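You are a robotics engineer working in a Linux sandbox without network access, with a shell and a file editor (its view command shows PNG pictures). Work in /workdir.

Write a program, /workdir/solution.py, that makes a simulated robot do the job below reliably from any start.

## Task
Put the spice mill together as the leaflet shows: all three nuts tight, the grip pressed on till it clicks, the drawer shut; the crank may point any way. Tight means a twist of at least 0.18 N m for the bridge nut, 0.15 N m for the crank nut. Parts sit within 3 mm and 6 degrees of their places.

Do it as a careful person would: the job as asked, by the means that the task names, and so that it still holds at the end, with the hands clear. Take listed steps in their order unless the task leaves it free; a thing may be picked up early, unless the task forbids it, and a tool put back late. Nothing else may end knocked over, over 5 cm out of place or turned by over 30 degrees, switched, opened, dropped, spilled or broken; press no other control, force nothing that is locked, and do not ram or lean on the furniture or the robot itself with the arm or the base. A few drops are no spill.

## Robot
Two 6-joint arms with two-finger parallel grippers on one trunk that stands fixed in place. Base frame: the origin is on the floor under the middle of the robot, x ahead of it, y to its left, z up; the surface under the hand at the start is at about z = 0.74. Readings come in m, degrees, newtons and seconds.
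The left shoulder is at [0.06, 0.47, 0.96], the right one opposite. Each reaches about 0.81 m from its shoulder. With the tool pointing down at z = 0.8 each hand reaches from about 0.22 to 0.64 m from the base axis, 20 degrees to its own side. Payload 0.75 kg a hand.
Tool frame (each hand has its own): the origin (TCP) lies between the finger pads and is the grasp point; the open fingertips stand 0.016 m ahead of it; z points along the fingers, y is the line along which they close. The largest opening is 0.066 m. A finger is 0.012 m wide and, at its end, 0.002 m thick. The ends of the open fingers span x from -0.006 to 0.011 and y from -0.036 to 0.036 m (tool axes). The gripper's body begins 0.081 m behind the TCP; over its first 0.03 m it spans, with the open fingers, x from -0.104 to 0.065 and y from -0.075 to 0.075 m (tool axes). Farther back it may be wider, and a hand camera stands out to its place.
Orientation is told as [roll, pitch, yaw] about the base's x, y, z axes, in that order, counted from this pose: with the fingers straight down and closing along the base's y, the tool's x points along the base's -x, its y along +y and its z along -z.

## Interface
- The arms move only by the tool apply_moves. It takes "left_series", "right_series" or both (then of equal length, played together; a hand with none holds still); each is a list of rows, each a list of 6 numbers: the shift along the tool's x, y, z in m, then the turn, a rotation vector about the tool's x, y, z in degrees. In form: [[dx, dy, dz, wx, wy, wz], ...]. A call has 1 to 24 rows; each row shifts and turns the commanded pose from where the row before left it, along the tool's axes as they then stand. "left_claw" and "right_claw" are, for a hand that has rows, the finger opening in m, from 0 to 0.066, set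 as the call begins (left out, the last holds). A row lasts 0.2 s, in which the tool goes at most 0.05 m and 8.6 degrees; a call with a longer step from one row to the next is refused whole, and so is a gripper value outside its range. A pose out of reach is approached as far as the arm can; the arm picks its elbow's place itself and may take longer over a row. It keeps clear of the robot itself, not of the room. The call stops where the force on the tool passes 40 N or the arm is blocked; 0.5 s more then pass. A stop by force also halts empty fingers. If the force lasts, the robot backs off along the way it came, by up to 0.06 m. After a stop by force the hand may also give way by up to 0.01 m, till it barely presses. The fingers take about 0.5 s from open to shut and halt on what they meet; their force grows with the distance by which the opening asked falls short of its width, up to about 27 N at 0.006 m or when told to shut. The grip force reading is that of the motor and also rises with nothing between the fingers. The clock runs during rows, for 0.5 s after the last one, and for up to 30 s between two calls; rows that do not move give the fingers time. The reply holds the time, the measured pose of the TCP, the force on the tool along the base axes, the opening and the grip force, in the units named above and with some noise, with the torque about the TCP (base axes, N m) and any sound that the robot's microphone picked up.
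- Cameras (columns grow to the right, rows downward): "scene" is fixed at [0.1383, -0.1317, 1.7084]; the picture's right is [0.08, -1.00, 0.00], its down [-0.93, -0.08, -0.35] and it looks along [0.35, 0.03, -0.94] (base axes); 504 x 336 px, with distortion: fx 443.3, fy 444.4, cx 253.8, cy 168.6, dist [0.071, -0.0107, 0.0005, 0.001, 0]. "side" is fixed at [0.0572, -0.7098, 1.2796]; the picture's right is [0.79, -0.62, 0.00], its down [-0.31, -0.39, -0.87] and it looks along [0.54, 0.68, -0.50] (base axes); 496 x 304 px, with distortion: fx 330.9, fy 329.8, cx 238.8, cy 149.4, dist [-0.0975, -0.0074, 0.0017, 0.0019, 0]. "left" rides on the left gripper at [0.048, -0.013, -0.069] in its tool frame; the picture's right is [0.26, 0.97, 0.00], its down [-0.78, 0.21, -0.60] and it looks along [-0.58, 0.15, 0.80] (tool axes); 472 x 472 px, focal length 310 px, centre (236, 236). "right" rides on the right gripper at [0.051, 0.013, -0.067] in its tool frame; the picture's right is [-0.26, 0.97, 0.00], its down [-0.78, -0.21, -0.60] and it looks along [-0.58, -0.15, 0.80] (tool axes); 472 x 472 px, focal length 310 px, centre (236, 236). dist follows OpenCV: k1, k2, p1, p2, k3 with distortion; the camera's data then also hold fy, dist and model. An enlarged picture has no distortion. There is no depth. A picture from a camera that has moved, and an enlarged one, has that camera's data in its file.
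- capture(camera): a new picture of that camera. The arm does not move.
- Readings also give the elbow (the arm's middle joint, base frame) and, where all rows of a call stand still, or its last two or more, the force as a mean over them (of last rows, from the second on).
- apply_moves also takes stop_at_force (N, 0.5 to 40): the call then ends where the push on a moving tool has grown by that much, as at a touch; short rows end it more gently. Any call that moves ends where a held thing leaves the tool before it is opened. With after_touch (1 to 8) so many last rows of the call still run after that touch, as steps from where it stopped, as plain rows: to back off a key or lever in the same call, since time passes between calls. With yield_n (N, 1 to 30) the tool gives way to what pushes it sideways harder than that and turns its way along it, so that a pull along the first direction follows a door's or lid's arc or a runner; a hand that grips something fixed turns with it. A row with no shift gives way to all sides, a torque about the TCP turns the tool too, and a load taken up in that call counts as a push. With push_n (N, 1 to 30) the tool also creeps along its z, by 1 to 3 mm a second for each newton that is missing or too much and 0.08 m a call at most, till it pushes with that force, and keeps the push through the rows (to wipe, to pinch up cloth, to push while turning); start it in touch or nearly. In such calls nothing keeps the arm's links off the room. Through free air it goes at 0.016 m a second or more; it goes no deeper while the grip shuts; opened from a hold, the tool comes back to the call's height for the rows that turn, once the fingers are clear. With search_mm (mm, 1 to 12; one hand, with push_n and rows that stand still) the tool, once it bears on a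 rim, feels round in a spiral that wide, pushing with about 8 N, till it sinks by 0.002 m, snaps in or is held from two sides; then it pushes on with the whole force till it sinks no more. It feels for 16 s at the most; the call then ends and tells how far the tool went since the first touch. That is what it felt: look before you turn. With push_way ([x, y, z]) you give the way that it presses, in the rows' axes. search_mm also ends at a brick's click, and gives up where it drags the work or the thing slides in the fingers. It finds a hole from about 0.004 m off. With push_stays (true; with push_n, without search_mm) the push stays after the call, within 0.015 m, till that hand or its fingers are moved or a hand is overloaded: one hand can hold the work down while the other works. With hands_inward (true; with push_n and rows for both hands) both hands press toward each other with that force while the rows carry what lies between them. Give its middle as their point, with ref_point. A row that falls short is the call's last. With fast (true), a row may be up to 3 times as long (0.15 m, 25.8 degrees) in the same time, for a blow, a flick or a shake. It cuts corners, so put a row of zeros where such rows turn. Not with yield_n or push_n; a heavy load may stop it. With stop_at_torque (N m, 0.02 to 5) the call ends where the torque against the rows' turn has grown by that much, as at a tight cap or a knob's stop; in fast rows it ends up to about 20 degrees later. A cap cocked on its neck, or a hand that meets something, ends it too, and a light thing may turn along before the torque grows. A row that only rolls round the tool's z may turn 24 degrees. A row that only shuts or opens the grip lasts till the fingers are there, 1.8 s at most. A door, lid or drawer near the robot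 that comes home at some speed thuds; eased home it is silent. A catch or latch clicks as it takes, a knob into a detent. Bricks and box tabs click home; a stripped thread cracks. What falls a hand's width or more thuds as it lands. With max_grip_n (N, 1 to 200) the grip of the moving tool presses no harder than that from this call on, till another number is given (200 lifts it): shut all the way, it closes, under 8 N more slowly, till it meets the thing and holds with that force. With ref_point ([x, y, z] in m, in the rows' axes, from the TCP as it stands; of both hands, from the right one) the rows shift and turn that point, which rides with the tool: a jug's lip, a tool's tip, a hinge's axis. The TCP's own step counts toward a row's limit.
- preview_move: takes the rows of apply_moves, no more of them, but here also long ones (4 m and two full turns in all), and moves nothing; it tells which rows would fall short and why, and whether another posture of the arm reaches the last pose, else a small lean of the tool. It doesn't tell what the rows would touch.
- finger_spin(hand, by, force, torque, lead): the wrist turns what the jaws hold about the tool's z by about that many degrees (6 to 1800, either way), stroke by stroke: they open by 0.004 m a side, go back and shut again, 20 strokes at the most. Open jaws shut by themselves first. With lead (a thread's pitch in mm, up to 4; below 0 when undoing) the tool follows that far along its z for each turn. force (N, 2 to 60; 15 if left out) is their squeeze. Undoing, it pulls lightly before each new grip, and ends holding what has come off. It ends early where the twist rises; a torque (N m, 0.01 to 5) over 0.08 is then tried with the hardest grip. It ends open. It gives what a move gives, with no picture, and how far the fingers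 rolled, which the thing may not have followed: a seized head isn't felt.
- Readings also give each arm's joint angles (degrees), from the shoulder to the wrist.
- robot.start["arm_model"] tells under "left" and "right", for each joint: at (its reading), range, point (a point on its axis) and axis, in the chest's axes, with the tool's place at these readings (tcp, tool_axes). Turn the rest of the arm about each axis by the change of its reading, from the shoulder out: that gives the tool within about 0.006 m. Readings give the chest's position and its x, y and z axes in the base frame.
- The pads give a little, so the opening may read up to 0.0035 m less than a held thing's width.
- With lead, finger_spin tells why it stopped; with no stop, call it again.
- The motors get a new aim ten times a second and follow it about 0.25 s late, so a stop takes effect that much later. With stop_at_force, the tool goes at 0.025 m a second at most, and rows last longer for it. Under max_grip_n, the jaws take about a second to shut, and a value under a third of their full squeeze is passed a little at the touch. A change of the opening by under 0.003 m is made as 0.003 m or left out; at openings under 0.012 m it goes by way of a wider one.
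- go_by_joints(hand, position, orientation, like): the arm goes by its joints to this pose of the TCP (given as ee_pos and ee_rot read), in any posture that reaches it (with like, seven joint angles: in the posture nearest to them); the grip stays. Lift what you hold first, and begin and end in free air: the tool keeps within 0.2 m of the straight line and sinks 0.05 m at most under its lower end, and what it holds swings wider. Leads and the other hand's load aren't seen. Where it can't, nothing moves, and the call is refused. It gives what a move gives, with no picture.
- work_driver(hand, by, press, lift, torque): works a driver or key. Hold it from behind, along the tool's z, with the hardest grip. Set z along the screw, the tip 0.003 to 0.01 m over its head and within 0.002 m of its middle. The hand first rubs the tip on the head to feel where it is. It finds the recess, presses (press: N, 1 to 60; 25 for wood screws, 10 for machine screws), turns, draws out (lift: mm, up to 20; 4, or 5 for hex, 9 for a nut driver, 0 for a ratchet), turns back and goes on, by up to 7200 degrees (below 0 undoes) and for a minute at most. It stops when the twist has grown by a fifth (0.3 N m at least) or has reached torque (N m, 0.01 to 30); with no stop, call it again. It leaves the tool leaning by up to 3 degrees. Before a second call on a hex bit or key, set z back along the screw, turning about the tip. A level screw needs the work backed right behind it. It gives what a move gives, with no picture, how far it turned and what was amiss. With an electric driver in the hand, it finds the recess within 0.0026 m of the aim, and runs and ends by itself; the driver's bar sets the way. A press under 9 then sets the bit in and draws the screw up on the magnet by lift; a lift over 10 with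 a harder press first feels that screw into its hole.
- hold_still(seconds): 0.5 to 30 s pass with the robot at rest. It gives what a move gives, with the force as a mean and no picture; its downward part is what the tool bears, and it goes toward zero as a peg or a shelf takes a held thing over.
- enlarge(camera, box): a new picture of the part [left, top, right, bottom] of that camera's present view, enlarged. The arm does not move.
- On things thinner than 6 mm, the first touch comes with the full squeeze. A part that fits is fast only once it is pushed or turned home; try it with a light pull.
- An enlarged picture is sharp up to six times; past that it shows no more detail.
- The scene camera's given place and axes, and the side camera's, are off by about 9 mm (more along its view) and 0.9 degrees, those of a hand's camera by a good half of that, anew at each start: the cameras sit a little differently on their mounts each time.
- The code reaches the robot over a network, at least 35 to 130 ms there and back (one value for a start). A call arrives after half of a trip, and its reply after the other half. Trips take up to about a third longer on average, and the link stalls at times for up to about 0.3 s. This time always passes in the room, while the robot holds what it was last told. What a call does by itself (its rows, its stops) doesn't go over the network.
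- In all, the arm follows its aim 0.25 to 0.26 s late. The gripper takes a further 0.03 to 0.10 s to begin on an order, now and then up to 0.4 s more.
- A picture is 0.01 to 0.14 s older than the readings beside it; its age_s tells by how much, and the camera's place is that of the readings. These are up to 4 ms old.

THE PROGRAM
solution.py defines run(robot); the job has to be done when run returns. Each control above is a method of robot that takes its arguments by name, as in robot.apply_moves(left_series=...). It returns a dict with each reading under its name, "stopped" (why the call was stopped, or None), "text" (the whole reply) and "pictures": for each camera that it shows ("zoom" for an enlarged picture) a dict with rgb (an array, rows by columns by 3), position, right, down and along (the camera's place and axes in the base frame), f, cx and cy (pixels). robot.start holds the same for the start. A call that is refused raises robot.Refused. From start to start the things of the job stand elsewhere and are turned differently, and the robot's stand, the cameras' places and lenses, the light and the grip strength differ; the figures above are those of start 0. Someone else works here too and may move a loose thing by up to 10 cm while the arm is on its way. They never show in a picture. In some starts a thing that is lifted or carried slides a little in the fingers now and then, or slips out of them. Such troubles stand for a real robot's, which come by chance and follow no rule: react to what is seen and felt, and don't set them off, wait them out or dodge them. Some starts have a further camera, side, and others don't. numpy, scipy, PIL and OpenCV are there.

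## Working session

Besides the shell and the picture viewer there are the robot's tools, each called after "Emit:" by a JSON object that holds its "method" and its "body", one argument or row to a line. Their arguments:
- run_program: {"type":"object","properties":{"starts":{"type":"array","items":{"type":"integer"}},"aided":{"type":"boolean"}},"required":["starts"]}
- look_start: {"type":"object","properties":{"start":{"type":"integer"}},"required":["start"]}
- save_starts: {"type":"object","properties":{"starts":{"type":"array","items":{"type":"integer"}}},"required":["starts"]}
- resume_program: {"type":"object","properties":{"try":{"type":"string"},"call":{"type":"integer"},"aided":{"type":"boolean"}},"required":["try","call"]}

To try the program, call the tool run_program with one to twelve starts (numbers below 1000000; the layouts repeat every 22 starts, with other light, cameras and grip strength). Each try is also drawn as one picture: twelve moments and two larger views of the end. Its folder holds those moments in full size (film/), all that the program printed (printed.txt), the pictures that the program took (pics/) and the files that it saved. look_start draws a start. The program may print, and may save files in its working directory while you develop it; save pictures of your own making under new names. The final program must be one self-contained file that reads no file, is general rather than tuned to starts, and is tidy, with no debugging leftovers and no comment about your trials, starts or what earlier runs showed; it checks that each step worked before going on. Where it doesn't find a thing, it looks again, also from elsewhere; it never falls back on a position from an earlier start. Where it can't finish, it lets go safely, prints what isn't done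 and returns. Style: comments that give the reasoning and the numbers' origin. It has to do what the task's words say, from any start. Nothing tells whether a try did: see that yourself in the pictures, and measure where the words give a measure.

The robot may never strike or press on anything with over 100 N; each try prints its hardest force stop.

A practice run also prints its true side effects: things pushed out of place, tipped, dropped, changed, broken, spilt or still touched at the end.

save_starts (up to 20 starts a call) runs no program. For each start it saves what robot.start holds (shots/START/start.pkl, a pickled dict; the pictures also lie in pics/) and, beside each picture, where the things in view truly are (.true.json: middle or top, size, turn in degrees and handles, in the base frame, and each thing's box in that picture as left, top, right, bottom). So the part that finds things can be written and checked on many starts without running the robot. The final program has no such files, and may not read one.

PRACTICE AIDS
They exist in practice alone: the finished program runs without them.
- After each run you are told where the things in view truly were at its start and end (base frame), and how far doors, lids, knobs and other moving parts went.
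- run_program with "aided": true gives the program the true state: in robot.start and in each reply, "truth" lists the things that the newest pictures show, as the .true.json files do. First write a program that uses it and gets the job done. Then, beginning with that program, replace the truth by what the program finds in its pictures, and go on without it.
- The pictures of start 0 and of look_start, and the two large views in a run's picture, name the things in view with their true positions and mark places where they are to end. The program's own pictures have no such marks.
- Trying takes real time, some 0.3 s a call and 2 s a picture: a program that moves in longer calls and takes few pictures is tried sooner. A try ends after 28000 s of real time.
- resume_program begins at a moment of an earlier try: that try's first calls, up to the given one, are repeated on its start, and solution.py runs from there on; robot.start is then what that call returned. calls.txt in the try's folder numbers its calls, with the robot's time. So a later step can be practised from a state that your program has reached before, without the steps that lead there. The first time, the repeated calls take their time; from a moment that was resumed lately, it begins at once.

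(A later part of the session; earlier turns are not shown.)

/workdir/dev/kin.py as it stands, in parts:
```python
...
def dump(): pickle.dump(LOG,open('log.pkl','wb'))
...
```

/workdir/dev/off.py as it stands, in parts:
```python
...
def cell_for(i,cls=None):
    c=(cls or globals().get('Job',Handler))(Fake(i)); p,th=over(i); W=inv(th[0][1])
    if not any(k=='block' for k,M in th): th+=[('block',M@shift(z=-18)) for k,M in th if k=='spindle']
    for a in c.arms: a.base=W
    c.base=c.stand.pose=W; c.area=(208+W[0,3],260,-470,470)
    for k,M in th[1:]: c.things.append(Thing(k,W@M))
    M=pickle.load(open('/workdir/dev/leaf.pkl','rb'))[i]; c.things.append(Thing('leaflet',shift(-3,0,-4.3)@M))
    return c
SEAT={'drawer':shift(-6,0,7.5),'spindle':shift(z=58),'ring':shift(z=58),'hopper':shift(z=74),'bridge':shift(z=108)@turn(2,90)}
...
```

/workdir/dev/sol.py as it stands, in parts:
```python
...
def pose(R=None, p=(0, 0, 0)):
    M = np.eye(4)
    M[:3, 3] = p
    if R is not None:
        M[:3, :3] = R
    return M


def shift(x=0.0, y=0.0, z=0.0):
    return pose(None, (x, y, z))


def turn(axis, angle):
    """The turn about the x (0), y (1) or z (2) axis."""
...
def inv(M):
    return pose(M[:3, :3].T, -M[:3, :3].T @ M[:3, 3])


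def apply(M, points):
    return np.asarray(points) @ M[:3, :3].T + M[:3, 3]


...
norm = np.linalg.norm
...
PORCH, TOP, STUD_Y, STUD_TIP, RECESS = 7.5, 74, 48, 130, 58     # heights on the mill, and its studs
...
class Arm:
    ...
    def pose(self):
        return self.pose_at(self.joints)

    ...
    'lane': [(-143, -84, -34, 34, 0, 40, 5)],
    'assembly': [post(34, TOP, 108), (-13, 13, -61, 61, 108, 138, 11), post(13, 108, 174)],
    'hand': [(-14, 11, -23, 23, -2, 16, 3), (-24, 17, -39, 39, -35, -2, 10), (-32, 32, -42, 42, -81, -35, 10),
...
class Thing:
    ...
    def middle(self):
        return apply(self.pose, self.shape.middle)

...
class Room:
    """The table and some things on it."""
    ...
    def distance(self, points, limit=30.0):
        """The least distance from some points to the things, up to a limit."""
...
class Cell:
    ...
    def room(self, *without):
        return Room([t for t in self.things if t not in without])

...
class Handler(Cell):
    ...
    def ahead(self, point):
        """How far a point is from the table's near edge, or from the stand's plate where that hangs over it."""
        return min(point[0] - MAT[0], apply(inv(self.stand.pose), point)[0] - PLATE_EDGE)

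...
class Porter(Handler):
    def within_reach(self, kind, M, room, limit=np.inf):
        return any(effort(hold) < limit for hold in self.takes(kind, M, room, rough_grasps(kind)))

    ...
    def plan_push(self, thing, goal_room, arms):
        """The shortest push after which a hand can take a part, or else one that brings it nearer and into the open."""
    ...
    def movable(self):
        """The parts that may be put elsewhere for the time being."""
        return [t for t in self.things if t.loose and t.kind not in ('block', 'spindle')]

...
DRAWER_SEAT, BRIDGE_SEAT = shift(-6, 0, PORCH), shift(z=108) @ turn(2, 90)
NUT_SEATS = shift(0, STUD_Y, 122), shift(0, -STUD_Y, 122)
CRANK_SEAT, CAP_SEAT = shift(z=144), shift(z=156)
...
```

```bash
cd /workdir && cat src/60_job.py
```

```text
# ---------------------------------------------------------------------------------------------------------------
# Knowing where things are, and getting about among them
# ---------------------------------------------------------------------------------------------------------------

PARKED = {'left': np.array([20, -20, 97, 0, 100, 0.0]), 'right': np.array([-20, -20, 97, 0, 100, 0.0])}
MIDDLE = np.array([0, 0, TOP])          # of the mill
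BENT = 50           # an elbow at this angle has 35 mm of reach to spare, for what a swing strays by


class Cell:
    """The two arms and the things on the table."""

    def __init__(self, robot):
        self.robot = robot
        self.arms = [Arm(robot, side) for side in SHOULDERS]
        self.mill, self.stand = Thing('mill', np.eye(4)), Thing('stand', np.eye(4))
        self.things = [self.mill, self.stand]
        self.sightings = []
        self.blanks = []        # places where a part seemed to be, but a close look found none
        self.reserved = []      # a patch of the mat that is being cleared
        self.setbacks = 0       # in the present step
        self.begun = False      # once the hands are at work, a part may have fallen over

    def other(self, arm):
        return self.arms[arm is self.arms[0]]

    def room(self, *without):
        return Room([t for t in self.things if t not in without])

    def scenery(self, *without):
        return [(t.shape, t.pose) for t in self.things if t.shape and t not in without]

    # ----- calibration -----

    def find_mill(self):
        """Finds the mill in the overview, and so where the robot and the scene camera stand in its frame."""
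        x0, x1, y0, y1 = area = (300, 720, -300, 300)       # where both arms can work on it
        picture = mosaic(self.robot, level(oblong(x0 - 100, x1 + 100, y0 - 100, y1 + 100), TABLE_Z))
        view = View(picture, shift(z=-TABLE_Z) @ camera_pose(picture))
        belief, mill = Tints(view, shift(z=-TABLE_Z), area).search('mill', [], (8, 8, 8, 0.5, 0.5, 6))
        if belief < 0.45:
            raise Trouble('the mill was not found')
        self.things, self.sightings = [self.mill, self.stand], []
        found = locate(view, mill.shape, mill.pose, (8, 8, 8, 0.5, 0.5, 6), reach=8)
        self.scene = inv(found.pose) @ view.camera
        self.base = shift(z=-TABLE_Z) @ turn(2, -heading(found.pose[:2, 0])) @ shift(*-found.pose[:2, 3])
        self.unknowns = np.zeros(28)
        self.solve()

    def solve(self):
        """Fits the robot's place, and each arm's joint offsets and tool offset, to all sightings of the mill."""
        def adopt(x):
            self.stand.pose = shift(*x[:3]) @ turn(2, x[3]) @ self.base
            for i, arm in enumerate(self.arms):
                arm.base = self.stand.pose
                arm.offsets, arm.tool = x[4 + 12 * i:10 + 12 * i], from_vector(x[10 + 12 * i:16 + 12 * i])

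        def errors(x):
            adopt(x)
            frame = shift(*MIDDLE)
            rest = [root @ to_vector(inv(frame) @ arm.pose_at(q) @ mill @ frame)
                    for arm, q, mill, root in self.sightings]
            # How far each unknown can be expected to be off: the stand's place and heading, then each arm's.
            spread = np.r_[25, 25, 3, 1, np.tile([1, 1.5, 2, 3, 3, 3, 2, 2, 2, 0.5, 0.5, 0.5], 2)]
            return np.concatenate([*rest, x / spread])

        self.unknowns = least_squares(errors, self.unknowns, loss='soft_l1', f_scale=2, xtol=1e-4).x
        adopt(self.unknowns)

    def see_mill(self, arm, sigma=(3, 3, 3, 0.7, 0.7, 0.7), view=None):
        """Where the mill is by this arm's reckoning, here and now; None if it is not made out."""
        view = view or arm.look()
        frame = shift(*MIDDLE)
        found = locate(view, self.mill.shape, np.eye(4), sigma, frame, self.scenery(self.mill))
        if found.score < 0.5 or found.count < 60:
            return None
        # What the arm's model leaves unexplained, 0.5 mm and 0.15 degrees, bounds the worth of a sighting.
        spread = np.linalg.inv(found.weight + 1e-6 * np.eye(6)) + np.diag(np.repeat([0.5, 0.15], 3) ** 2)
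        root = np.linalg.cholesky(np.linalg.inv(spread)).T
        self.sightings.append((arm, view.joints, inv(arm.pose_at(view.joints)) @ found.pose, root))
        return found.pose

    def calibrate(self, arm):
        """Looks at the mill in postures that differ in every joint."""
        outward = heading(-arm.shoulder)
        # The fingers stand out best against the plain mat.
        for x, y in ((-150, 100), (-120, 220), (-60, 300), (-180, 20)):
            self.travel(arm, lean((x, y * np.sign(arm.shoulder[1]), 300), outward, 0))
            if arm.find_eye() > 0.6:
                break
        else:
            raise Trouble(f'the {arm.side} camera did not make out its fingers')
        seen = 0
        for tilt, aside, twist, away in ((25, 0, 0, 190), (40, 30, 0, 170), (10, 35, 25, 170), (5, 0, -30, 150),
                                         (20, -35, -20, 170), (40, -30, 15, 160), (45, 0, 0, 150), (25, 0, 0, 130)):
            # The camera sees best what lies a little above the fingers' line.
            poses = [lean(MIDDLE, outward + aside * k, tilt + more) @ turn(2, twist * k) @ shift(30, 0, -away - back)
                     for more, back, k in ((0, 0, 1), (8, 20, 1), (15, 40, 0.8), (20, 80, 0.6), (25, 120, 0.5))]
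            poses = [P for P in poses
                     if arm.margin(P) > 0 and arm.strain(P) < 0.55 and self.room().clearance(P, OPEN) > 25]
            if poses:
                self.travel(arm, shift(z=15) @ poses[0])
                arm.line(poses[0])
                if self.see_mill(arm, (20, 20, 15, 3, 3, 3) if seen < 3 else (6, 6, 6, 1.5, 1.5, 1.5)) is not None:
                    seen += 1
                    self.solve()
        if seen < 4:
            raise Trouble(f'the {arm.side} camera did not make out the mill')

    # ----- finding the parts -----

    def outlook(self, arm, point, *without):
        """A pose from which the hand's camera sees a point on the table and what lies around it, or None."""
        room, scenery, plate, best = self.room(), self.scenery(*without), Room([self.stand]), (-np.inf, None)
        for distance, tilt in ((240, 10), (240, 25), (240, 40), (300, 25), (300, 40)):
            for aside in (0, -25, 25, -50, 50, -75, 75):
                P = lean(point, heading(point - arm.shoulder) + aside, tilt) @ shift(20, 0, -distance)
                if (arm.margin(P) > 0 and room.clearance(P, OPEN) > 25
                        and not View(arm.lens, P @ arm.eye).hidden(point[None], scenery).any()):
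                    # The line of sight should also pass well clear of the stand's plate.
                    best = max(best, (plate.distance(np.linspace(point, (P @ arm.eye)[:3, 3], 20)[4:], 35), P),
                               key=lambda b: b[0])
        return best[1]

    def overview(self, corners):
        """The scene camera's view of a part of the mat."""
        for arm in self.arms:
            self.park(arm)
        return View(mosaic(self.robot, apply(inv(self.base), level(corners, 0))), self.scene)

    def views(self, by_hand):
        """Views of the mat: the scene camera's first, then the hands' of what that one sees worst."""
        yield self.overview(oblong(*MAT))
        for arm in (arm for arm in self.arms if by_hand and not arm.held):
            side = np.sign(arm.shoulder[1])
            for x, y in ((85, 20), (-130, 40), (20, 130), (-190, 280), (90, 300)):
                P = self.outlook(arm, np.array([x, side * y, 15]))
                if P is not None:
                    self.travel(arm, P, OPEN)
                    yield arm.look()
            self.park(arm)

    def missing(self):
        kinds = list(LOOSE)
        for thing in self.things:
            if thing.kind in kinds:
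                kinds.remove(thing.kind)
        return kinds

    def survey(self, by_hand=True):
        """Looks for all things whose place isn't known."""
        for view in self.views(by_hand):
            tints = Tints(view, self.stand.pose)
            if not any(t.kind == 'leaflet' for t in self.things):
                found = tints.leaflet()
                if found.score > 0.7 and found.count > 80:
                    self.things.append(Thing('leaflet', found.pose))
            for kind in self.missing():
                thing = self.find(tints, kind)
                if thing:
                    self.things.append(thing)
            if not self.missing():
                return
        self.blanks = []        # the close look may have been the wrong one

    def seek(self, tints, kind, blanks=(), *without):
        """The likeliest thing of a kind in a view, and the belief.  Once work has begun, it may lie any way."""
        others = self.scenery(*without)
        belief, thing = tints.search(kind, others, (4, 4, 2, 0.5, 0.5, 8), None if self.begun else 1, blanks)
        if self.begun and belief < 0.7 and kind != 'block':
            ledges = [(t, {'mill': PORCH, 'block': 18}[t.kind]) for t in self.things if t.kind in ('mill', 'block')]
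            rival, askew = tints.search_askew(kind, others, ledges, blanks)
            print('  askew', kind, round(belief, 2), round(rival, 2), askew and to_vector(askew.pose))  # dbg
            # With three more freedoms, a fit is always a little better.
            if rival > max(belief + 0.15, 0.4):
                return rival, askew
        return belief, thing

    def find(self, tints, kind):
        """A thing of a kind in a view, or None.  The spindle stands in its block till it is taken."""
        for block in (t for t in self.things if (t.kind, kind) == ('block', 'spindle')):
            thing = Thing(kind, block.pose @ shift(z=18))
            if not self.begun or locate(tints.view, thing.shape, thing.pose, (1.5, 1.5, 1, 0.5, 0.5, 0.1)).score > 0.4:
                return thing
        if self.begun or kind != 'spindle':
            belief, thing = self.seek(tints, kind, [point for k, point in self.blanks if k == kind])
            print('survey', kind, round(belief, 2), thing and to_vector(thing.pose))  # dbg
            if belief > 0.3:
                thing.sure = kind == 'block' or (belief > 0.6 and not self.begun)
                return thing

    def inspect(self, thing):
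        """Finds where a part has got to and on which side it lies: from close by, or else with the scene camera."""
        arms = sorted((arm for arm in self.arms if not arm.held), key=lambda arm: norm(arm.shoulder - thing.middle))
        for arm in arms:
            P = self.outlook(arm, thing.middle, thing)
            if P is not None:
                self.travel(arm, P, OPEN)
                view = arm.look(thing.middle, 2 * thing.shape.radius + 90)
                break
        else:
            view = self.overview(oblong(-60, 60, -60, 60) + thing.middle[:2])
        belief, seen = self.seek(Tints(view, self.stand.pose), thing.kind, (), thing)
        print('inspect', thing.kind, round(belief, 2), seen and to_vector(seen.pose))  # dbg
        if belief < 0.3:
            raise Trouble(f'the {thing.kind} is not where it seemed to be', thing)
        thing.pose, thing.askew, thing.sure = seen.pose, seen.askew, True

    def forget(self, thing):
        """A part is not where it was thought to be; the spindle may have been moved with its block."""
        self.blanks += [] if thing.sure else [(thing.kind, thing.middle)]
        self.things = [t for t in self.things if t is not thing and (thing.kind, t.kind) != ('spindle', 'block')]

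    def loose(self, kind):
        """The loose things of a kind."""
        if kind in self.missing():
            self.survey()
        things = [t for t in self.things if t.kind == kind and t.loose]
        if not things:
            raise Trouble(f'the {kind} was not found')
        for thing in things:
            if not thing.sure:
                self.inspect(thing)
        return things

    # ----- getting about -----

    def raised(self, arm, P, height):
        """A pose higher up, drawn in toward the shoulder till the elbow is well bent."""
        inward = (arm.shoulder - P[:3, 3]) * (1, 1, 0)
        for share in np.arange(0, 0.3, 0.02):
            higher = shift(*inward * share + (0, 0, height)) @ P
            if arm.margin(higher) > -3 and arm.joints_for(higher)[2] > BENT:
                break
        return higher

    def travel(self, arm, P, claw=None):
        """Takes a hand to a pose.  The other arm makes way, unless its hand has to stay at the mill."""
        if not any(t.kind == 'hand' for t in self.things):
            self.park(self.other(arm))
        self.go(arm, P, claw)

    def go(self, arm, P, claw=None):
        """Takes the hand, and what it holds, to a pose over all that is in the way."""
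        if arm.overstretched:
            arm.line(shift(z=max(300 - arm.pose[2, 3], 0)) @ arm.pose)
            arm.jump(PARKED[arm.side])
        room, start = self.room(*[arm.held[0]] if arm.held else []), arm.pose
        claw = None if arm.held else claw
        opening = max(arm.width, claw or 0)

        def clearance(M):
            if arm.held is None:
                return room.clearance(M, opening)
            load = apply(M @ arm.held[1], arm.held[0].shape.points)
            return min(room.clearance(M, opening), room.distance(load), load[:, 2].min())

        def shortfall(route):
            stops, worst = [arm.joints, *route], 0
            for a, b in zip(stops, stops[1:]):
                for t in np.linspace(0, 1, int(abs(b - a).max() / 2) + 2)[1:]:
                    M = arm.pose_at(a + (b - a) * t)
                    # The arm strays the more, the farther it is from either end.
                    wanted = min(25, *(c + 0.2 * norm(M[:3, 3] - end[:3, 3]) for c, end in ends))
                    worst = max(worst, wanted - clearance(M))
            return worst

        ends, best = [(clearance(M), M) for M in (start, P)], None
        stretched = arm.joints_for(P)[2] < BENT and abs(arm.joints_for(P) - arm.joints).max() > 15
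        for height in (0, 60, 110, 160, 210, 260, 310):
            stops = [self.raised(arm, M, max(height - M[2, 3], 15)) for M in (start, P)
                     if height > M[2, 3] + 15 or (M is P and stretched)]
            route = [arm.joints_for(M) for M in (*stops, P)]
            short = shortfall(route)
            if best is None or short < best[0]:
                best = short, route
            if short < 2:
                break
        for q in best[1]:
            if not arm.swing(q, claw):
                raise Trouble(f'the {arm.side} arm was stopped on its way: {arm.reply["stopped"]}')

    def park(self, arm):
        if abs(arm.joints - PARKED[arm.side]).max() > 6:
            self.go(arm, arm.pose_at(PARKED[arm.side]))
```

```bash
cd /workdir && cat dev/pl0.py; nproc; sed -n 1,140p src/30_arm.py
```

```text
from off import *
import io,contextlib,time
class Stop(Exception): pass
class Dry(Job):
    def travel(s,*a,**k): raise Stop()
    def park(s,arm): raise Stop()
    def insert(s,h,*a):
        if h.arm.held[0].kind!='spindle': raise Stop()
    def release(s,h,seat): t=h.arm.held[0]; t.pose=seat; t.loose=False; h.arm.held=None
    def clear(s,*a): raise Stop()
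    def inspect(s,t,*a): t.sure=True
    def survey(s,*a): pass
    def attempt(s,*a): raise Stop()
    def in_place(s,k,seat): return s.fitted(k,seat)
    def find_crank(s,*a): pass
    def pick(s,thing,hold):
        thing.pose=hold.pose; hold.arm.held=thing,inv(hold.grasp.pose); hold.arm.hold=hold; hold.arm.width=hold.grasp.width
        s.line+=f' {thing.kind[:3]}:{hold.arm.side[0].upper()}{180-slant(hold.grasp.pose):.0f}:{hold.cost:.1f}'; return 1
    def set_down(s,hold):
        t=hold.arm.held[0]; t.pose=hold.pose; hold.arm.held=None; s.line+=f'>({t.middle[0]:.0f},{t.middle[1]:.0f})'
        if abs(slant(hold.pose)-RESTS[t.kind][0][0])>1:
            s.line+=f'~{slant(hold.pose):.0f}'; r=RESTS[t.kind][0] if t.kind in('bridge','crank') and slant(hold.pose)<59 else min(RESTS[t.kind],key=lambda r:abs(slant(resting(t.kind,*r))-slant(hold.pose))); t.pose=shift(*t.middle[:2])@turn(2,heading(hold.pose[:2,1])-90)@resting(t.kind,*r)
    def shove(s,t,hold,way,exp):
        s.line+=f' PUSH {t.kind}{hold.arm.side[0].upper()}{180-slant(hold.pose):.0f}:{hold.cost:.1f}({t.middle[0]:.0f},{t.middle[1]:.0f})'; t.pose=exp; s.line+=f'>({t.middle[0]:.0f},{t.middle[1]:.0f})'
    def fetch(s,kind,leave):
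        s.h=h=super().fetch(kind,leave); s.line+=f',{h.cost:.1f}'+(f'/{h.stroke}' if h.stroke else ''); return h
def dry(i,prep=None,steps=range(1,13)):
    c=cell_for(i,Dry); c.line=f'{i:2d} '; t0=time.time(); nuts=list(NUT_SEATS)
    if prep: prep(c)
    for n,(name,step) in enumerate(c.steps()):
        if n in (9,) or n not in steps: continue
        try:
            with contextlib.redirect_stdout(io.StringIO()): step()
            if n==3: c.line+='|'; continue
        except Trouble as e:
            c.line+=' XX '+str(e); kind=[0,'drawer',0,'spindle','ring','hopper','bridge','nut','nut',0,'crank','cap','grip'][n]; t=[t for t in c.things if t.kind==kind and t.loose][0]; h=None
        except Stop as e:
            if n==2: continue
            h=c.h; t=h.arm.held[0]; h.arm.held=None
        t.loose=False; t.pose=nuts.pop(0) if t.kind=='nut' else CAP_SEAT if t.kind=='cap' else SEAT.get(t.kind) if t.kind in SEAT else h.pose if h else CRANK_SEAT@turn(2,165)
        if t.kind=='crank': c.team=h.team if h else c.teamwork(t.pose); c.line+=f'@{heading(t.pose[:2,0]):.0f}'
        c.line+='|'
    print(c.line,f'{time.time()-t0:.0f}s',flush=True)
if __name__=='__main__':
    from multiprocessing import Pool
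    Pool(2).map(dry,list(map(int,sys.argv[1:])) or range(20),1)
2
# ---------------------------------------------------------------------------------------------------------------
# The arms.  The links' lengths and the joints' ranges are those of robot.start["arm_model"].
# ---------------------------------------------------------------------------------------------------------------

SHOULDERS = {'left': np.array([60, 470, 960.0]), 'right': np.array([60, -470, 960.0])}
UPPER_ARM, ELBOW_KINK, FOREARM, HAND = np.hypot(60, 300), np.degrees(np.arctan2(60, 300)), 300, 200
# The ranges less a margin for sag and corrections; elbow and wrist also keep away from straight.
LOWEST, HIGHEST = np.array([-120, -95, 28, -150, 14, -168]), np.array([120, 67, 165, 150, 122, 168])
OPEN = 66
GENTLY = 15         # newtons: well over what the joints' friction reads as


def forward(q, side):
    """The pose that the robot reads at joint angles q, in its base frame."""
    return (shift(*SHOULDERS[side]) @ turn(2, q[0]) @ turn(1, q[1]) @ shift(60, 0, 300) @ turn(1, q[2])
            @ shift(z=FOREARM) @ turn(2, q[3]) @ turn(1, q[4]) @ turn(2, q[5]) @ shift(z=HAND))


def inverse(M, side):
    """The joint angles for such a pose, elbow up; the elbow is straight where the pose is out of reach."""
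    wrist = M[:3, 3] - HAND * M[:3, 2] - SHOULDERS[side]
    bend = np.arccos(np.clip((wrist @ wrist - UPPER_ARM ** 2 - FOREARM ** 2) / (2 * UPPER_ARM * FOREARM), -1, 1))
    q1, q3 = heading(wrist), np.degrees(bend) + ELBOW_KINK
    q2 = (heading((wrist[2], norm(wrist[:2]))) - ELBOW_KINK
          - heading((UPPER_ARM + FOREARM * np.cos(bend), FOREARM * np.sin(bend))))
    W = (turn(2, q1) @ turn(1, q2 + q3)).T @ pose(M[:3, :3])
    return np.array([q1, q2, q3, heading(W[:2, 2]), slant(W), heading((-W[2, 0], W[2, 1]))])


class Arm:
    """One arm with its gripper and camera.

    The true tool pose is base @ forward(read angles + offsets) @ tool; calibration finds all three.  Moves are
    always counted from the pose that is read, so whatever the last move fell short by is made up in the next.
    """

    def __init__(self, robot, side):
        self.robot, self.side = robot, side
        self.base, self.offsets, self.tool = np.eye(4), np.zeros(6), np.eye(4)
        self.held, self.hold, self.heard = None, None, ''       # held is a part and its pose in the tool's frame
        self.take(robot.start)
        self.mount = inv(self.reading) @ camera_pose(robot.start['pictures'][side])
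        self.eye = self.mount
        self.lens = robot.start['pictures'][side]

    def take(self, reply):
        R = Rotation.from_euler('xyz', reply[self.side + '_ee_rot'], degrees=True).as_matrix() @ np.diag([-1, 1, -1])
        self.reading = pose(R, np.array(reply[self.side + '_ee_pos']) * 1e3)
        self.width = reply[self.side + '_gripper_width'] * 1e3
        self.force = np.array(reply[self.side + '_ft_force'], float)
        self.torque = np.array(reply[self.side + '_wrist_torque'], float)
        self.reply = reply
        self.heard += reply.get('heard') or ''

    def pose_at(self, q):
        return self.base @ forward(q + self.offsets, self.side) @ self.tool

    def joints_for(self, P):
        return inverse(inv(self.base) @ P @ inv(self.tool), self.side) - self.offsets

    @property
    def joints(self):
        return inverse(self.reading, self.side)

    @property
    def pose(self):
        return self.pose_at(self.joints)

    @property
    def shoulder(self):
        return apply(self.base, SHOULDERS[self.side])

    def margin(self, P):
        """How many degrees the joints have to spare at a pose."""
        q = self.joints_for(P)
        return min((q - LOWEST).min(), (HIGHEST - q).min())

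    def strain(self, P):
        """Grows as the elbow straightens: a step outward then also moves the hand up or down, by up to seven times."""
        return max(1 / np.sin(np.radians(max(self.joints_for(P)[2] - ELBOW_KINK, 5)) / 2) / 3 - 0.7, 0)

    def play(self, readings, claw=None, **options):
        """Moves through poses as the robot would read them.  Tells whether the move ran to its end."""
        for first in range(0, len(readings), 24):
            last, rows = self.reading, []
            for M in readings[first:first + 24]:
                row = to_vector(inv(last) @ M)
                # What the arm lags by comes on top of the first row, which must stay within a row's limits.
                row /= max(1, max(norm(row[:3]) / 48, norm(row[3:]) / 8.4) / (3 if options.get('fast') else 1))
                rows.append([float(v) for v in (*row[:3] / 1e3, *row[3:])])
                last = last @ from_vector(row)
            order = {self.side + '_series': rows, **options}
            if claw is not None:
                order[self.side + '_claw'] = float(np.clip(claw, 0, OPEN)) / 1e3
            self.take(self.robot.apply_moves(**order))
            stopped = self.reply['stopped'] or ''
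            if self.held and (self.width < 0.4 * self.hold.grasp.width or 'left the tool' in stopped):
                (thing, held), self.held = self.held, None
                thing.pose = self.pose @ held
                raise Trouble(f'the {thing.kind} slipped out of the fingers', thing)
            if stopped:
                return False
        return True

    def follow(self, poses, claw=None, **options):
        return self.play([forward(self.joints_for(P), self.side) for P in poses], claw, **options)

    def line(self, P, step=12.0, claw=None, **options):
        """Goes straight to a pose in rows of about step."""
        start = self.pose
        way = gap(start, P)
        n = int(max(norm(way[:3]) / step, norm(way[3:]) / min(step, 6))) + 1
        return self.follow([moved(start, way * (i + 1) / n) for i in range(n)], claw, **options)

    def swing(self, q, claw=None):
        """Goes to joint angles, turning all joints evenly; it starts and ends softly."""
        start = self.joints
        probe = [forward(start + (q - start) * t, self.side) for t in np.linspace(0, 1, 9)]
        ways = np.array([gap(a, b) for a, b in zip(probe, probe[1:])])
        n = int(8 * max(norm(ways[:, :3], axis=1).max() / 40, norm(ways[:, 3:], axis=1).max() / 7)) + 3
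        # What the arm lags by turns with the tool, so a long swing can end 30 mm too far out.  Where the elbow has
        # little to spare, the last part is therefore counted anew.
        if n > 12 and q[2] < 65:
            return self.swing(start + 0.7 * (q - start), claw) and self.swing(q, claw)
        speed = np.r_[0.3, np.ones(n - 2), 0.3]
        return self.play([forward(start + (q - start) * t, self.side) for t in np.cumsum(speed) / speed.sum()], claw)

    @property
    def overstretched(self):
        """Whether the elbow has gone through straight; it can't fold from there."""
        return self.reply[self.side + '_joint angles'][3] < ELBOW_KINK + 1

    def jump(self, q):
        """Goes to joint angles by the robot's own way, which also brings an overstretched elbow back."""
        M, mirror = forward(q, self.side), -1 if self.side == 'left' else 1
        angles = Rotation.from_matrix(M[:3, :3] @ np.diag([-1, 1, -1])).as_euler('xyz', degrees=True)
        like = np.insert(q * (mirror, 1, 1, mirror, 1, mirror), 2, 0)
        self.take(self.robot.go_by_joints(hand=self.side, position=list(M[:3, 3] / 1e3), orientation=list(angles),
                                          like=list(like)))
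```

```bash
cd /workdir && cat dev/off.py | head -60; cat > dev/st0.py <<'E'
"""how often does a random move strand a part, at its stage?"""
from pl0 import *
ORDER=['drawer','spindle','ring','hopper','bridge','nut','nut','crank','cap','grip']
def staged(i,kind,cls=Dry):
    c=cell_for(i,cls); c.line=''; nuts=list(NUT_SEATS)
    for k in ORDER[:ORDER.index(kind)]:
        t=[t for t in c.things if t.kind==k and t.loose][0]; t.loose=False
        t.pose=nuts.pop(0) if k=='nut' else CAP_SEAT if k=='cap' else CRANK_SEAT@turn(2,180) if k=='crank' else shift(z=RECESS) if k=='spindle' else DRAWER_SEAT if k=='drawer' else SEAT[k]
    return c
def cases(i,kind,n=12):
    c=staged(i,kind); rng=np.random.default_rng(i)
    for t in [t for t in c.things if t.kind==kind and t.loose]:
        home=t.pose; room=c.room(t,c.stand)
        if not c.within_reach(kind,home,c.room(t)+Room([Thing('assembly',np.eye(4))]),3.5): continue
        for a in np.arange(n)*360/n+rng.uniform(0,30):
            t.pose=shift(*apply(turn(2,a),(rng.uniform(50,100),0,0)))@home
            if room.distance(apply(t.pose,t.shape.points))>8 and c.ahead(t.middle)>30: yield c,t
        t.pose=home
def one(i):
    out=[]
    for kind in ['drawer','ring','hopper','bridge','nut','crank','cap','grip']:
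        for c,t in cases(i,kind):
            ok=c.within_reach(kind,t.pose,c.room(t))
            if not ok: ok=2*any(c.within_reach(kind,t.pose,c.room(t,o)) for o in c.movable() if o is not t and norm(o.middle-t.middle)<160)
            if not ok: ok=3*bool(c.plan_push(t,c.room(t),c.arms))
            out.append((i,kind,int(ok),t.pose.copy()))
            if not ok: print(i,kind,t.middle[:2].round(),'base',apply(inv(c.base),t.middle)[:2].round(),'reach',round(min(norm((t.middle-a.shoulder)[:2]) for a in c.arms)),flush=True)
    return out
if __name__=='__main__':
    from multiprocessing import Pool
    res=sum(Pool(2).map(one,range(20),1),[]); pickle.dump(res,open('/workdir/dev/st0.pkl','wb'))
    for kind in ['drawer','ring','hopper','bridge','nut','crank','cap','grip']:
        r=[x[2] for x in res if x[1]==kind]; print(kind,len(r),np.bincount(r,minlength=4))
E
cd dev && time timeout 570 python st0.py
```

```text
from od import *
class Fake:
    def __init__(s,i): s.start=pickle.load(open(f'/workdir/shots/{i}/start.pkl','rb'))
def cell_for(i,cls=None):
    c=(cls or globals().get('Job',Handler))(Fake(i)); p,th=over(i); W=inv(th[0][1])
    if not any(k=='block' for k,M in th): th+=[('block',M@shift(z=-18)) for k,M in th if k=='spindle']
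    for a in c.arms: a.base=W
    c.base=c.stand.pose=W; c.area=(208+W[0,3],260,-470,470)
    for k,M in th[1:]: c.things.append(Thing(k,W@M))
    M=pickle.load(open('/workdir/dev/leaf.pkl','rb'))[i]; c.things.append(Thing('leaflet',shift(-3,0,-4.3)@M))
    return c
SEAT={'drawer':shift(-6,0,7.5),'spindle':shift(z=58),'ring':shift(z=58),'hopper':shift(z=74),'bridge':shift(z=108)@turn(2,90)}
def upto(c,kind):
    nuts=[shift(0,48,122),shift(0,-48,122)]
    for k in ['drawer','spindle','ring','hopper','bridge','nut','crank']:
        if k==kind: break
        for t in c.things:
            if t.kind==k: t.pose=SEAT[k] if k!='nut' else nuts.pop(); t.loose=False
    return c
0 ring [129.  42.] base [614. -78.] reach 678
2 nut [99.  2.] base [684. -68.] reach 742
5 grip [ 242. -155.] base [ 779. -126.] reach 797
5 grip [ 209. -228.] base [ 747. -199.] reach 738
5 grip [ 231. -199.] base [ 768. -170.] reach 769
6 nut [104.  -9.] base [539.  19.] reach 658
drawer 153 [  0 153   0   0]
ring 163 [  1 162   0   0]
hopper 217 [  0 217   0   0]
bridge 136 [  0 132   0   4]
nut 366 [  2 364   0   0]
crank 180 [  0 179   0   1]
cap 205 [  0 205   0   0]
grip 164 [  3 161   0   0]
real	0m59.118s
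user	1m37.823s
sys	0m0.385s
```

```bash
cd /workdir && sed -n 1,200p runs/053_start96/moves.txt | awk '$1>=36 && $1<=52 || $1>=95 && $1<=103' | cut -c1-330; echo; awk '$1>=38 && $1<=47' runs/053_start98/moves.txt | cut -c1-330; grep -n -B12 -A3 "! 47" runs/053_start96/printed.txt | cut -c1-250
```

```text
36 24.7 apply l 2 [0. 0. 0. 0. 0. 0.] {'left_claw': 0.066} -> [0.4113, 0.0653, 1.0435] [0.1, -0.1, -45.5] F [-0.4, 1.1, 0.4] T [-0.06, -0.03, 0.01] w 0.0659 0.1 
38 27.1 apply l 6 [-62.4  36.1  48.7   0.1 -24.9  -0.1] {} -> [0.4852, 0.0323, 1.0111] [-0.1, -16.7, -44.8] F [2.3, -2.8, 2.5] T [0.08, 0.04, 0.01] w 0.0659 0.0 
39 28.6 apply l 4 [ 0.7  5.7 23.3  0.1 -8.3  0.5] {} -> [0.5118, 0.0209, 0.9917] [0.1, -21.6, -45.6] F [2.1, -1.6, 1.6] T [0.03, 0.01, 0.02] w 0.0659 0.0 
40 29.8 apply l 3 [25.1 -5.2  9.2 -0.  -3.4 -0.3] {} -> [0.5119, 0.0208, 0.9917] [0.1, -21.6, -45.6] F [2.3, -1.8, 2.4] T [0.07, 0.04, -0.01] w 0.0659 0.0 
42 31.5 apply l 4 [ -0.5  -0.1 -42.6  -0.   -0.   -0.2] {} -> [0.512, 0.0208, 0.9917] [0.1, -21.7, -45.6] F [0.7, -1.1, 2.4] T [0.02, 0.03, -0.03] w 0.0659 0.1 
43 33.6 go_by l 1 [0. 0. 0. 0. 0. 0.] {'hand': 'left', 'position': [np.float64(0.30108164215525407), np.float64(0.5577465417725287), np.float64(1.1301884041875574)], 'orientation': [np.float64(-1.5902773407317584e-15), np.float64(-3.0000000000000044), np.float64(20.000000000000004)], 'like': [np.float64(-20.0), np.float64(-20.0)
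44 38.9 apply l 22 [ 181.5 -597.1   95.8   14.2  -31.4   24.7] {} -> [0.255, -0.0164, 0.9381] [26.2, -16.0, -6.1] F [1.4, -4.9, 1.9] T [-0.08, -0.02, -0.07] w 0.0659 0.2 
45 43.1 apply l 18 [-166.    44.7  111.8   29.4  -27.     4.7] {} -> [0.4725, -0.0839, 0.9548] [-6.5, -37.7, -15.1] F [-0.9, 0.7, 0.5] T [0.09, 0.01, 0.04] w 0.0659 0.1 
47 46.4 apply l 8 [-32.8   8.4 -71.1  -0.1  -0.   -0.1] {} -> [0.4915, -0.0789, 0.9508] [-8.2, -37.1, -17.4] F [-2.8, 4.3, -2.0] T [0.1, 0.0, 0.02] w 0.0659 0.1 {'stopped': 'stopped in row 8 (left hand): the arm was blocked; the commanded pose is now the measured one', 'stopped in row 8 (left hand)': 'the arm was blocked; the co
48 49.1 go_by l 1 [0. 0. 0. 0. 0. 0.] {'hand': 'left', 'position': [np.float64(0.30108164215525407), np.float64(0.5577465417725287), np.float64(1.1301884041875574)], 'orientation': [np.float64(-1.5902773407317584e-15), np.float64(-3.0000000000000044), np.float64(20.000000000000004)], 'like': [np.float64(-20.0), np.float64(-20.0)
49 52.1 apply l 9 [ -12.9 -255.9   56.5    2.7  -10.3   24.1] {} -> [0.517, 0.2725, 1.1291] [4.0, -7.2, -2.3] F [-1.4, 0.9, -2.4] T [0.01, 0.06, 0.03] w 0.0659 0.1 {'stopped': 'stopped in row 9 (left hand): the arm was blocked; the commanded pose is now the measured one', 'stopped in row 9 (left hand)': 'the arm was blocked; the
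50 52.9 apply l 1 [ 0.  0.  0. -0.  0.  0.] {} -> [0.5161, 0.2728, 1.1316] [3.8, -7.5, -2.3] F [2.0, -1.5, 2.9] T [-0.02, -0.01, -0.01] w 0.0659 0.1 
51 55.6 go_by l 1 [0. 0. 0. 0. 0. 0.] {'hand': 'left', 'position': [np.float64(0.30108164215525407), np.float64(0.5577465417725287), np.float64(1.1301884041875574)], 'orientation': [np.float64(-1.5902773407317584e-15), np.float64(-3.0000000000000044), np.float64(20.000000000000004)], 'like': [np.float64(-20.0), np.float64(-20.0)
52 56.8 apply l 3 [ 2.1  0.1 -4.  -0.  -0.9 -0.2] {} -> [0.3016, 0.5579, 1.1281] [0.2, -2.5, 20.4] F [1.1, 0.8, 1.1] T [0.03, -0.07, 0.0] w 0.0659 0.0 
95 85.3 go_by l 1 [0. 0. 0. 0. 0. 0.] {'hand': 'left', 'position': [np.float64(0.30108164215525407), np.float64(0.5577465417725287), np.float64(1.1301884041875574)], 'orientation': [np.float64(-1.5902773407317584e-15), np.float64(-3.0000000000000044), np.float64(20.000000000000004)], 'like': [np.float64(-20.0), np.float64(-20.0)
96 90.4 apply l 22 [ 187.  -603.3   98.    14.8  -31.    25.8] {} -> [0.2488, -0.0186, 0.937] [26.0, -15.7, -6.4] F [1.6, -3.9, 1.1] T [-0.05, 0.05, -0.06] w 0.0659 0.1 
97 94.7 apply l 18 [-170.6   48.3  114.    29.1  -27.2    4.5] {} -> [0.4876, -0.0907, 0.9611] [-10.6, -40.0, -15.5] F [0.0, 1.3, -0.7] T [0.02, 0.03, 0.01] w 0.0659 0.1 
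99 97.5 apply l 7 [-33.1   2.4 -65.1  -0.1  -0.   -0.2] {} -> [0.4841, -0.0936, 0.9545] [-10.1, -39.5, -16.2] F [-1.8, 3.5, -1.9] T [0.06, -0.01, 0.01] w 0.0659 0.1 {'stopped': 'stopped in row 7 (left hand): the arm was blocked; the commanded pose is now the measured one', 'stopped in row 7 (left hand)': 'the arm was blocked; th
100 100.2 go_by l 1 [0. 0. 0. 0. 0. 0.] {'hand': 'left', 'position': [np.float64(0.30108164215525407), np.float64(0.5577465417725287), np.float64(1.1301884041875574)], 'orientation': [np.float64(-1.5902773407317584e-15), np.float64(-3.0000000000000044), np.float64(20.000000000000004)], 'like': [np.float64(-20.0), np.float64(-20.
101 103.8 apply l 12 [   6.1 -360.5   83.9    4.7  -14.4   35.6] {} -> [0.4503, 0.1392, 1.0813] [8.3, -4.1, -13.4] F [1.7, -2.2, 2.4] T [-0.03, -0.05, -0.03] w 0.0659 0.1 {'stopped': 'stopped in row 12 (left hand): the arm was blocked; the commanded pose is now the measured one', 'stopped in row 12 (left hand)': 'the arm was blo
102 104.6 apply l 1 [ 0.  0. -0. -0.  0. -0.] {} -> [0.4503, 0.1392, 1.0814] [8.3, -4.1, -13.4] F [1.7, -1.2, 2.1] T [0.01, -0.07, 0.0] w 0.0659 0.1 
103 107.3 go_by l 1 [0. 0. 0. 0. 0. 0.] {'hand': 'left', 'position': [np.float64(0.30108164215525407), np.float64(0.5577465417725287), np.float64(1.1301884041875574)], 'orientation': [np.float64(-1.5902773407317584e-15), np.float64(-3.0000000000000044), np.float64(20.000000000000004)], 'like': [np.float64(-20.0), np.float64(-20.

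39 29.2 apply l 5 [  2.9  -0.  -48.6   0.   -0.   -0.4] {} -> [0.5249, 0.0469, 0.983] [-0.2, -18.2, -43.1] F [7.3, -7.5, 2.6] T [0.02, -0.01, -0.01] w 0.0659 0.2 
40 31.6 go_by l 1 [0. 0. 0. 0. 0. 0.] {'hand': 'left', 'position': [np.float64(0.30108164215525407), np.float64(0.5577465417725287), np.float64(1.1301884041875574)], 'orientation': [np.float64(-1.5902773407317584e-15), np.float64(-3.0000000000000044), np.float64(20.000000000000004)], 'like': [np.float64(-20.0), np.float64(-20.0)
41 36.6 apply l 22 [ 193.1 -606.6   78.3   13.2  -33.1   23.5] {} -> [0.2458, -0.0173, 0.9284] [28.8, -17.8, -6.6] F [3.9, -13.7, 3.9] T [-0.22, -0.05, -0.13] w 0.0659 0.0 
42 41.0 apply l 19 [-176.6   37.1  112.9   30.2  -25.7    2.1] {} -> [0.4822, -0.0903, 0.9405] [-7.8, -39.3, -13.9] F [6.4, -10.5, 1.8] T [0.04, 0.03, 0.01] w 0.0659 0.1 
44 44.1 apply l 9 [-41.9   8.3 -83.2  -0.3   0.1  -0.6] {} -> [0.4812, -0.0856, 0.9406] [-7.3, -37.3, -15.2] F [5.3, -7.8, 3.1] T [-0.01, -0.04, -0.02] w 0.0659 0.2 {'stopped': 'stopped in row 9 (left hand): the arm was blocked; the commanded pose is now the measured one', 'stopped in row 9 (left hand)': 'the arm was blocked; th
45 46.7 go_by l 1 [0. 0. 0. 0. 0. 0.] {'hand': 'left', 'position': [np.float64(0.30108164215525407), np.float64(0.5577465417725287), np.float64(1.1301884041875574)], 'orientation': [np.float64(-1.5902773407317584e-15), np.float64(-3.0000000000000044), np.float64(20.000000000000004)], 'like': [np.float64(-20.0), np.float64(-20.0)
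46 50.1 apply l 14 [-195.  -331.6   53.1   -1.4  -22.4   38.1] {} -> [0.5, 0.2533, 1.0737] [10.3, -19.8, -21.2] F [-2.2, 1.7, -0.9] T [0.0, 0.07, -0.03] w 0.0659 0.1 
47 52.3 apply l 8 [ -46.1 -218.4   23.4    6.8  -13.2   16.5] {} -> [0.4568, 0.0386, 1.0304] [12.8, -29.6, -42.2] F [-2.3, 2.6, -0.9] T [0.02, 0.02, -0.01] w 0.0659 0.1 
5-survey hopper 0.87 [-29.01 306.19   0.     0.     0.     0.04]
6-survey bridge 0.96 [ -26.38 -188.38    0.      0.      0.     32.92]
7-survey crank 0.63 [-96.65 112.07   0.     0.     0.    82.14]
8-survey ring 0.77 [-148.73  253.76   -0.      0.      0.      0.57]
9-survey nut 0.77 [-173.68 -152.02    0.      0.      0.     -0.89]
10-survey nut 0.82 [-172.84 -314.77    0.      0.      0.      1.05]
11-survey cap 0.91 [-115.98 -208.79    0.      0.      0.     13.96]
12-survey grip 1.0 [-114.7   -37.73    7.74   90.88   29.35 -118.01]
13-   ! 31 {'left hand out of reach, approached as far as the arm can': 'row 4 (row 4: the arm is stretched; short by 0.008 m and 0.0 degrees)'}
14-eye 0.9721351861953735 [ 43.26  -8.08 -76.14]
15-   see 41 mill 0.85 n320 d [23.28 23.07  0.19  0.98 -1.41 -1.3 ]
16-   see 46 mill 0.85 n319 d [ 0.29  2.96  0.5   0.28  0.05 -0.25]
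17:   ! 47 {'stopped': 'stopped in row 8 (left hand): the arm was blocked; the commanded pose is now the measured one', 'stopped in row 8 (left hand)': 'the arm 
18-   ! 49 {'stopped': 'stopped in row 9 (left hand): the arm was blocked; the commanded pose is now the measured one', 'stopped in row 9 (left hand)': 'the arm 
19-Trying to find the mill and its parts: the left arm was stopped on its way: stopped in row 9 (left hand): the arm was blocked; the commanded pose is now the measured one.
20-   see 69 mill 0.78 n427 d [-0.    0.   -3.1  -0.89  0.22  0.01]
```

```bash
cd /workdir && sed -n 140,231p src/30_arm.py; ls runs/053_start96 | head -30; head -60 runs/053_start96/calls.txt | tail -25 | cut -c1-200
```

```text
    def jaws(self, width, **options):
        self.play([self.reading] * 2, width, **options)

    @property
    def focus(self):
        """What has to be put in place, in the tool's frame: the held part, or else the tool."""
        return self.held[1] if self.held else np.eye(4)

    @property
    def grasp(self):
        """How the held part really sits in the fingers."""
        return Grasp(inv(self.held[1]), self.hold.grasp.width, self.hold.grasp.opening, 0)

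    def leant(self, P):
        """A pose leant about the focus by up to 1.5 degrees, so that a nearly straight elbow need hardly move."""
        now, then = (apply(M, (0, 0, -HAND)) - self.shoulder for M in (self.pose, P))
        axis = np.cross(then + self.shoulder - (P @ self.focus)[:3, 3], then / norm(then))
        angle = np.degrees((norm(now) - norm(then)) / norm(axis)) * self.strain(P) / (self.strain(P) + 0.3)
        return moved(P @ self.focus, np.r_[0, 0, 0, axis / norm(axis) * np.clip(angle, -1.5, 1.5)]) @ inv(self.focus)

    def settle(self, P, within=0.6, above=1.5, below=1.5, tries=8):
        """Creeps to a pose through the joints' friction.  It nears the height from above, where the lag is least."""
        for _ in range(tries):
            way = gap(self.pose @ self.focus, P @ self.focus)
            if -above < way[2] < below:
                if norm(way[:2]) < within and norm(way[3:]) < 0.7 + min(self.strain(P), 1):
                    break
                way[2] = 0
            way[2] *= 0.7 if way[2] < 0 else 1.3
            aim = self.leant(moved(self.pose @ self.focus, way) @ inv(self.focus))
            if not self.line(aim, 2, stop_at_force=GENTLY) or norm(self.force) > GENTLY:
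                break

    def nod(self, depth):
        """Aims lower with the shoulder alone.  Till that overcomes its friction, the hand then stays where it is."""
        reach = norm((self.pose[:3, 3] - self.shoulder)[:2])
        self.play([forward(self.joints + (0, np.degrees(depth / reach) * k, 0, 0, 0, 0), self.side) for k in (0.5, 1)])

    @property
    def bearing(self):
        """Whether the hand presses down on something: in free air the joints' friction reads as 3 N at most."""
        return self.force[2] > 5

    def ease(self):
        """Takes the downward push off, or the hand would drop as it lets go.  It gives 1 mm for up to 1.3 N."""
        for _ in range(5):
            if self.force[2] < 3:
                break
            self.line(shift(z=self.force[2] - 1) @ self.pose, 6)

    def fingers(self, tool, shapes=FINGER_MASKS):
        return [(shape, tool @ shift(y=side * self.width / 2)) for shape, side in zip(shapes, (1, -1))]

    def look(self, at=None, size=None):
        """A view from the hand's camera; with a point, enlarged to about size (mm) around it."""
        if at is None:
            picture = self.robot.capture(camera=self.side)['pictures'][self.side]
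        else:
            whole = View(self.lens, self.pose @ self.eye)
            half = np.clip(0.5 * size * whole.f / norm(at - whole.camera[:3, 3]), 45, whole.size.min() / 2)
            u = np.clip(whole.pixels(at), half, whole.size - half)
            box = [int(v) for v in (*(u - half), *(u + half))]
            picture = self.robot.enlarge(camera=self.side, box=box)['pictures']['zoom']
        self.reading = camera_pose(picture) @ inv(self.mount)
        if self.held:
            self.held[0].pose = self.pose @ self.held[1]
        view = View(picture, self.pose @ self.eye, self.fingers(self.pose))
        view.joints = self.joints
        return view

    def find_eye(self):
        """Finds how the camera really sits on the hand, from the fingers' outlines at three openings."""
        sights = []
        for width in (26, 45, OPEN):
            self.jaws(width)
            view = self.look()
            view.camera, view.blockers = self.mount, []
            sights += [(view, shape, offset) for shape, offset in self.fingers(np.eye(4), FINGERS)]
        # The mount can be off by 15 mm, mostly along the view, and by about half a degree; a fit draws in from 4 mm.
        starts = sorted(product(range(-15, 16, 5), range(-15, 16, 5), range(-18, 19, 6)),
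                        key=lambda offset: norm(np.multiply(offset, (1, 1, 0.6))))
        best = Fit(np.eye(4), 0, 0, None)
        for offset in starts[:120]:
            found = fit(sights, shift(*self.mount[:3, :3] @ offset), np.eye(4), (5, 5, 7, 0.4, 0.4, 0.4), self.mount,
                        reaches=(30, 20, 14, 10, 6, 4, 3, 2, 2))
            best = max(best, found, key=lambda f: f.score)
            if best.score > 0.78:
                break
        self.eye = inv(best.pose) @ self.mount
        print('eye', best.score, self.eye[:3, 3])  # dbg
        return best.score
calls.txt
ck_0.pkl
ck_1.pkl
ck_10.pkl
ck_11.pkl
ck_12.pkl
ck_2.pkl
ck_3.pkl
ck_4.pkl
ck_5.pkl
ck_6.pkl
ck_7.pkl
ck_8.pkl
ck_9.pkl
d0017_mill.jpg
d0041_mill.jpg
d0046_mill.jpg
d0069_mill.jpg
d0093_mill.jpg
d0098_mill.jpg
d0121_mill.jpg
d0145_mill.jpg
d0148_mill.jpg
d0152_mill.jpg
d0155_mill.jpg
d0158_mill.jpg
d0161_mill.jpg
d0165_mill.jpg
d0178_mill.jpg
d0181_mill.jpg
36 24.7 s apply_moves
37 24.9 s capture
38 27.1 s apply_moves
39 28.6 s apply_moves
40 29.8 s apply_moves
41 29.9 s capture
42 31.5 s apply_moves
43 33.6 s go_by_joints
44 38.9 s apply_moves
45 43.1 s apply_moves
46 43.5 s capture
47 46.4 s apply_moves
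48 49.1 s go_by_joints
49 52.1 s apply_moves
50 52.9 s apply_moves
51 55.6 s go_by_joints
52 56.8 s apply_moves
53 58.1 s apply_moves
54 59.3 s apply_moves
55 59.4 s enlarge
56 59.6 s enlarge
57 59.7 s enlarge
58 59.8 s enlarge
59 60.0 s enlarge
60 60.1 s enlarge
```

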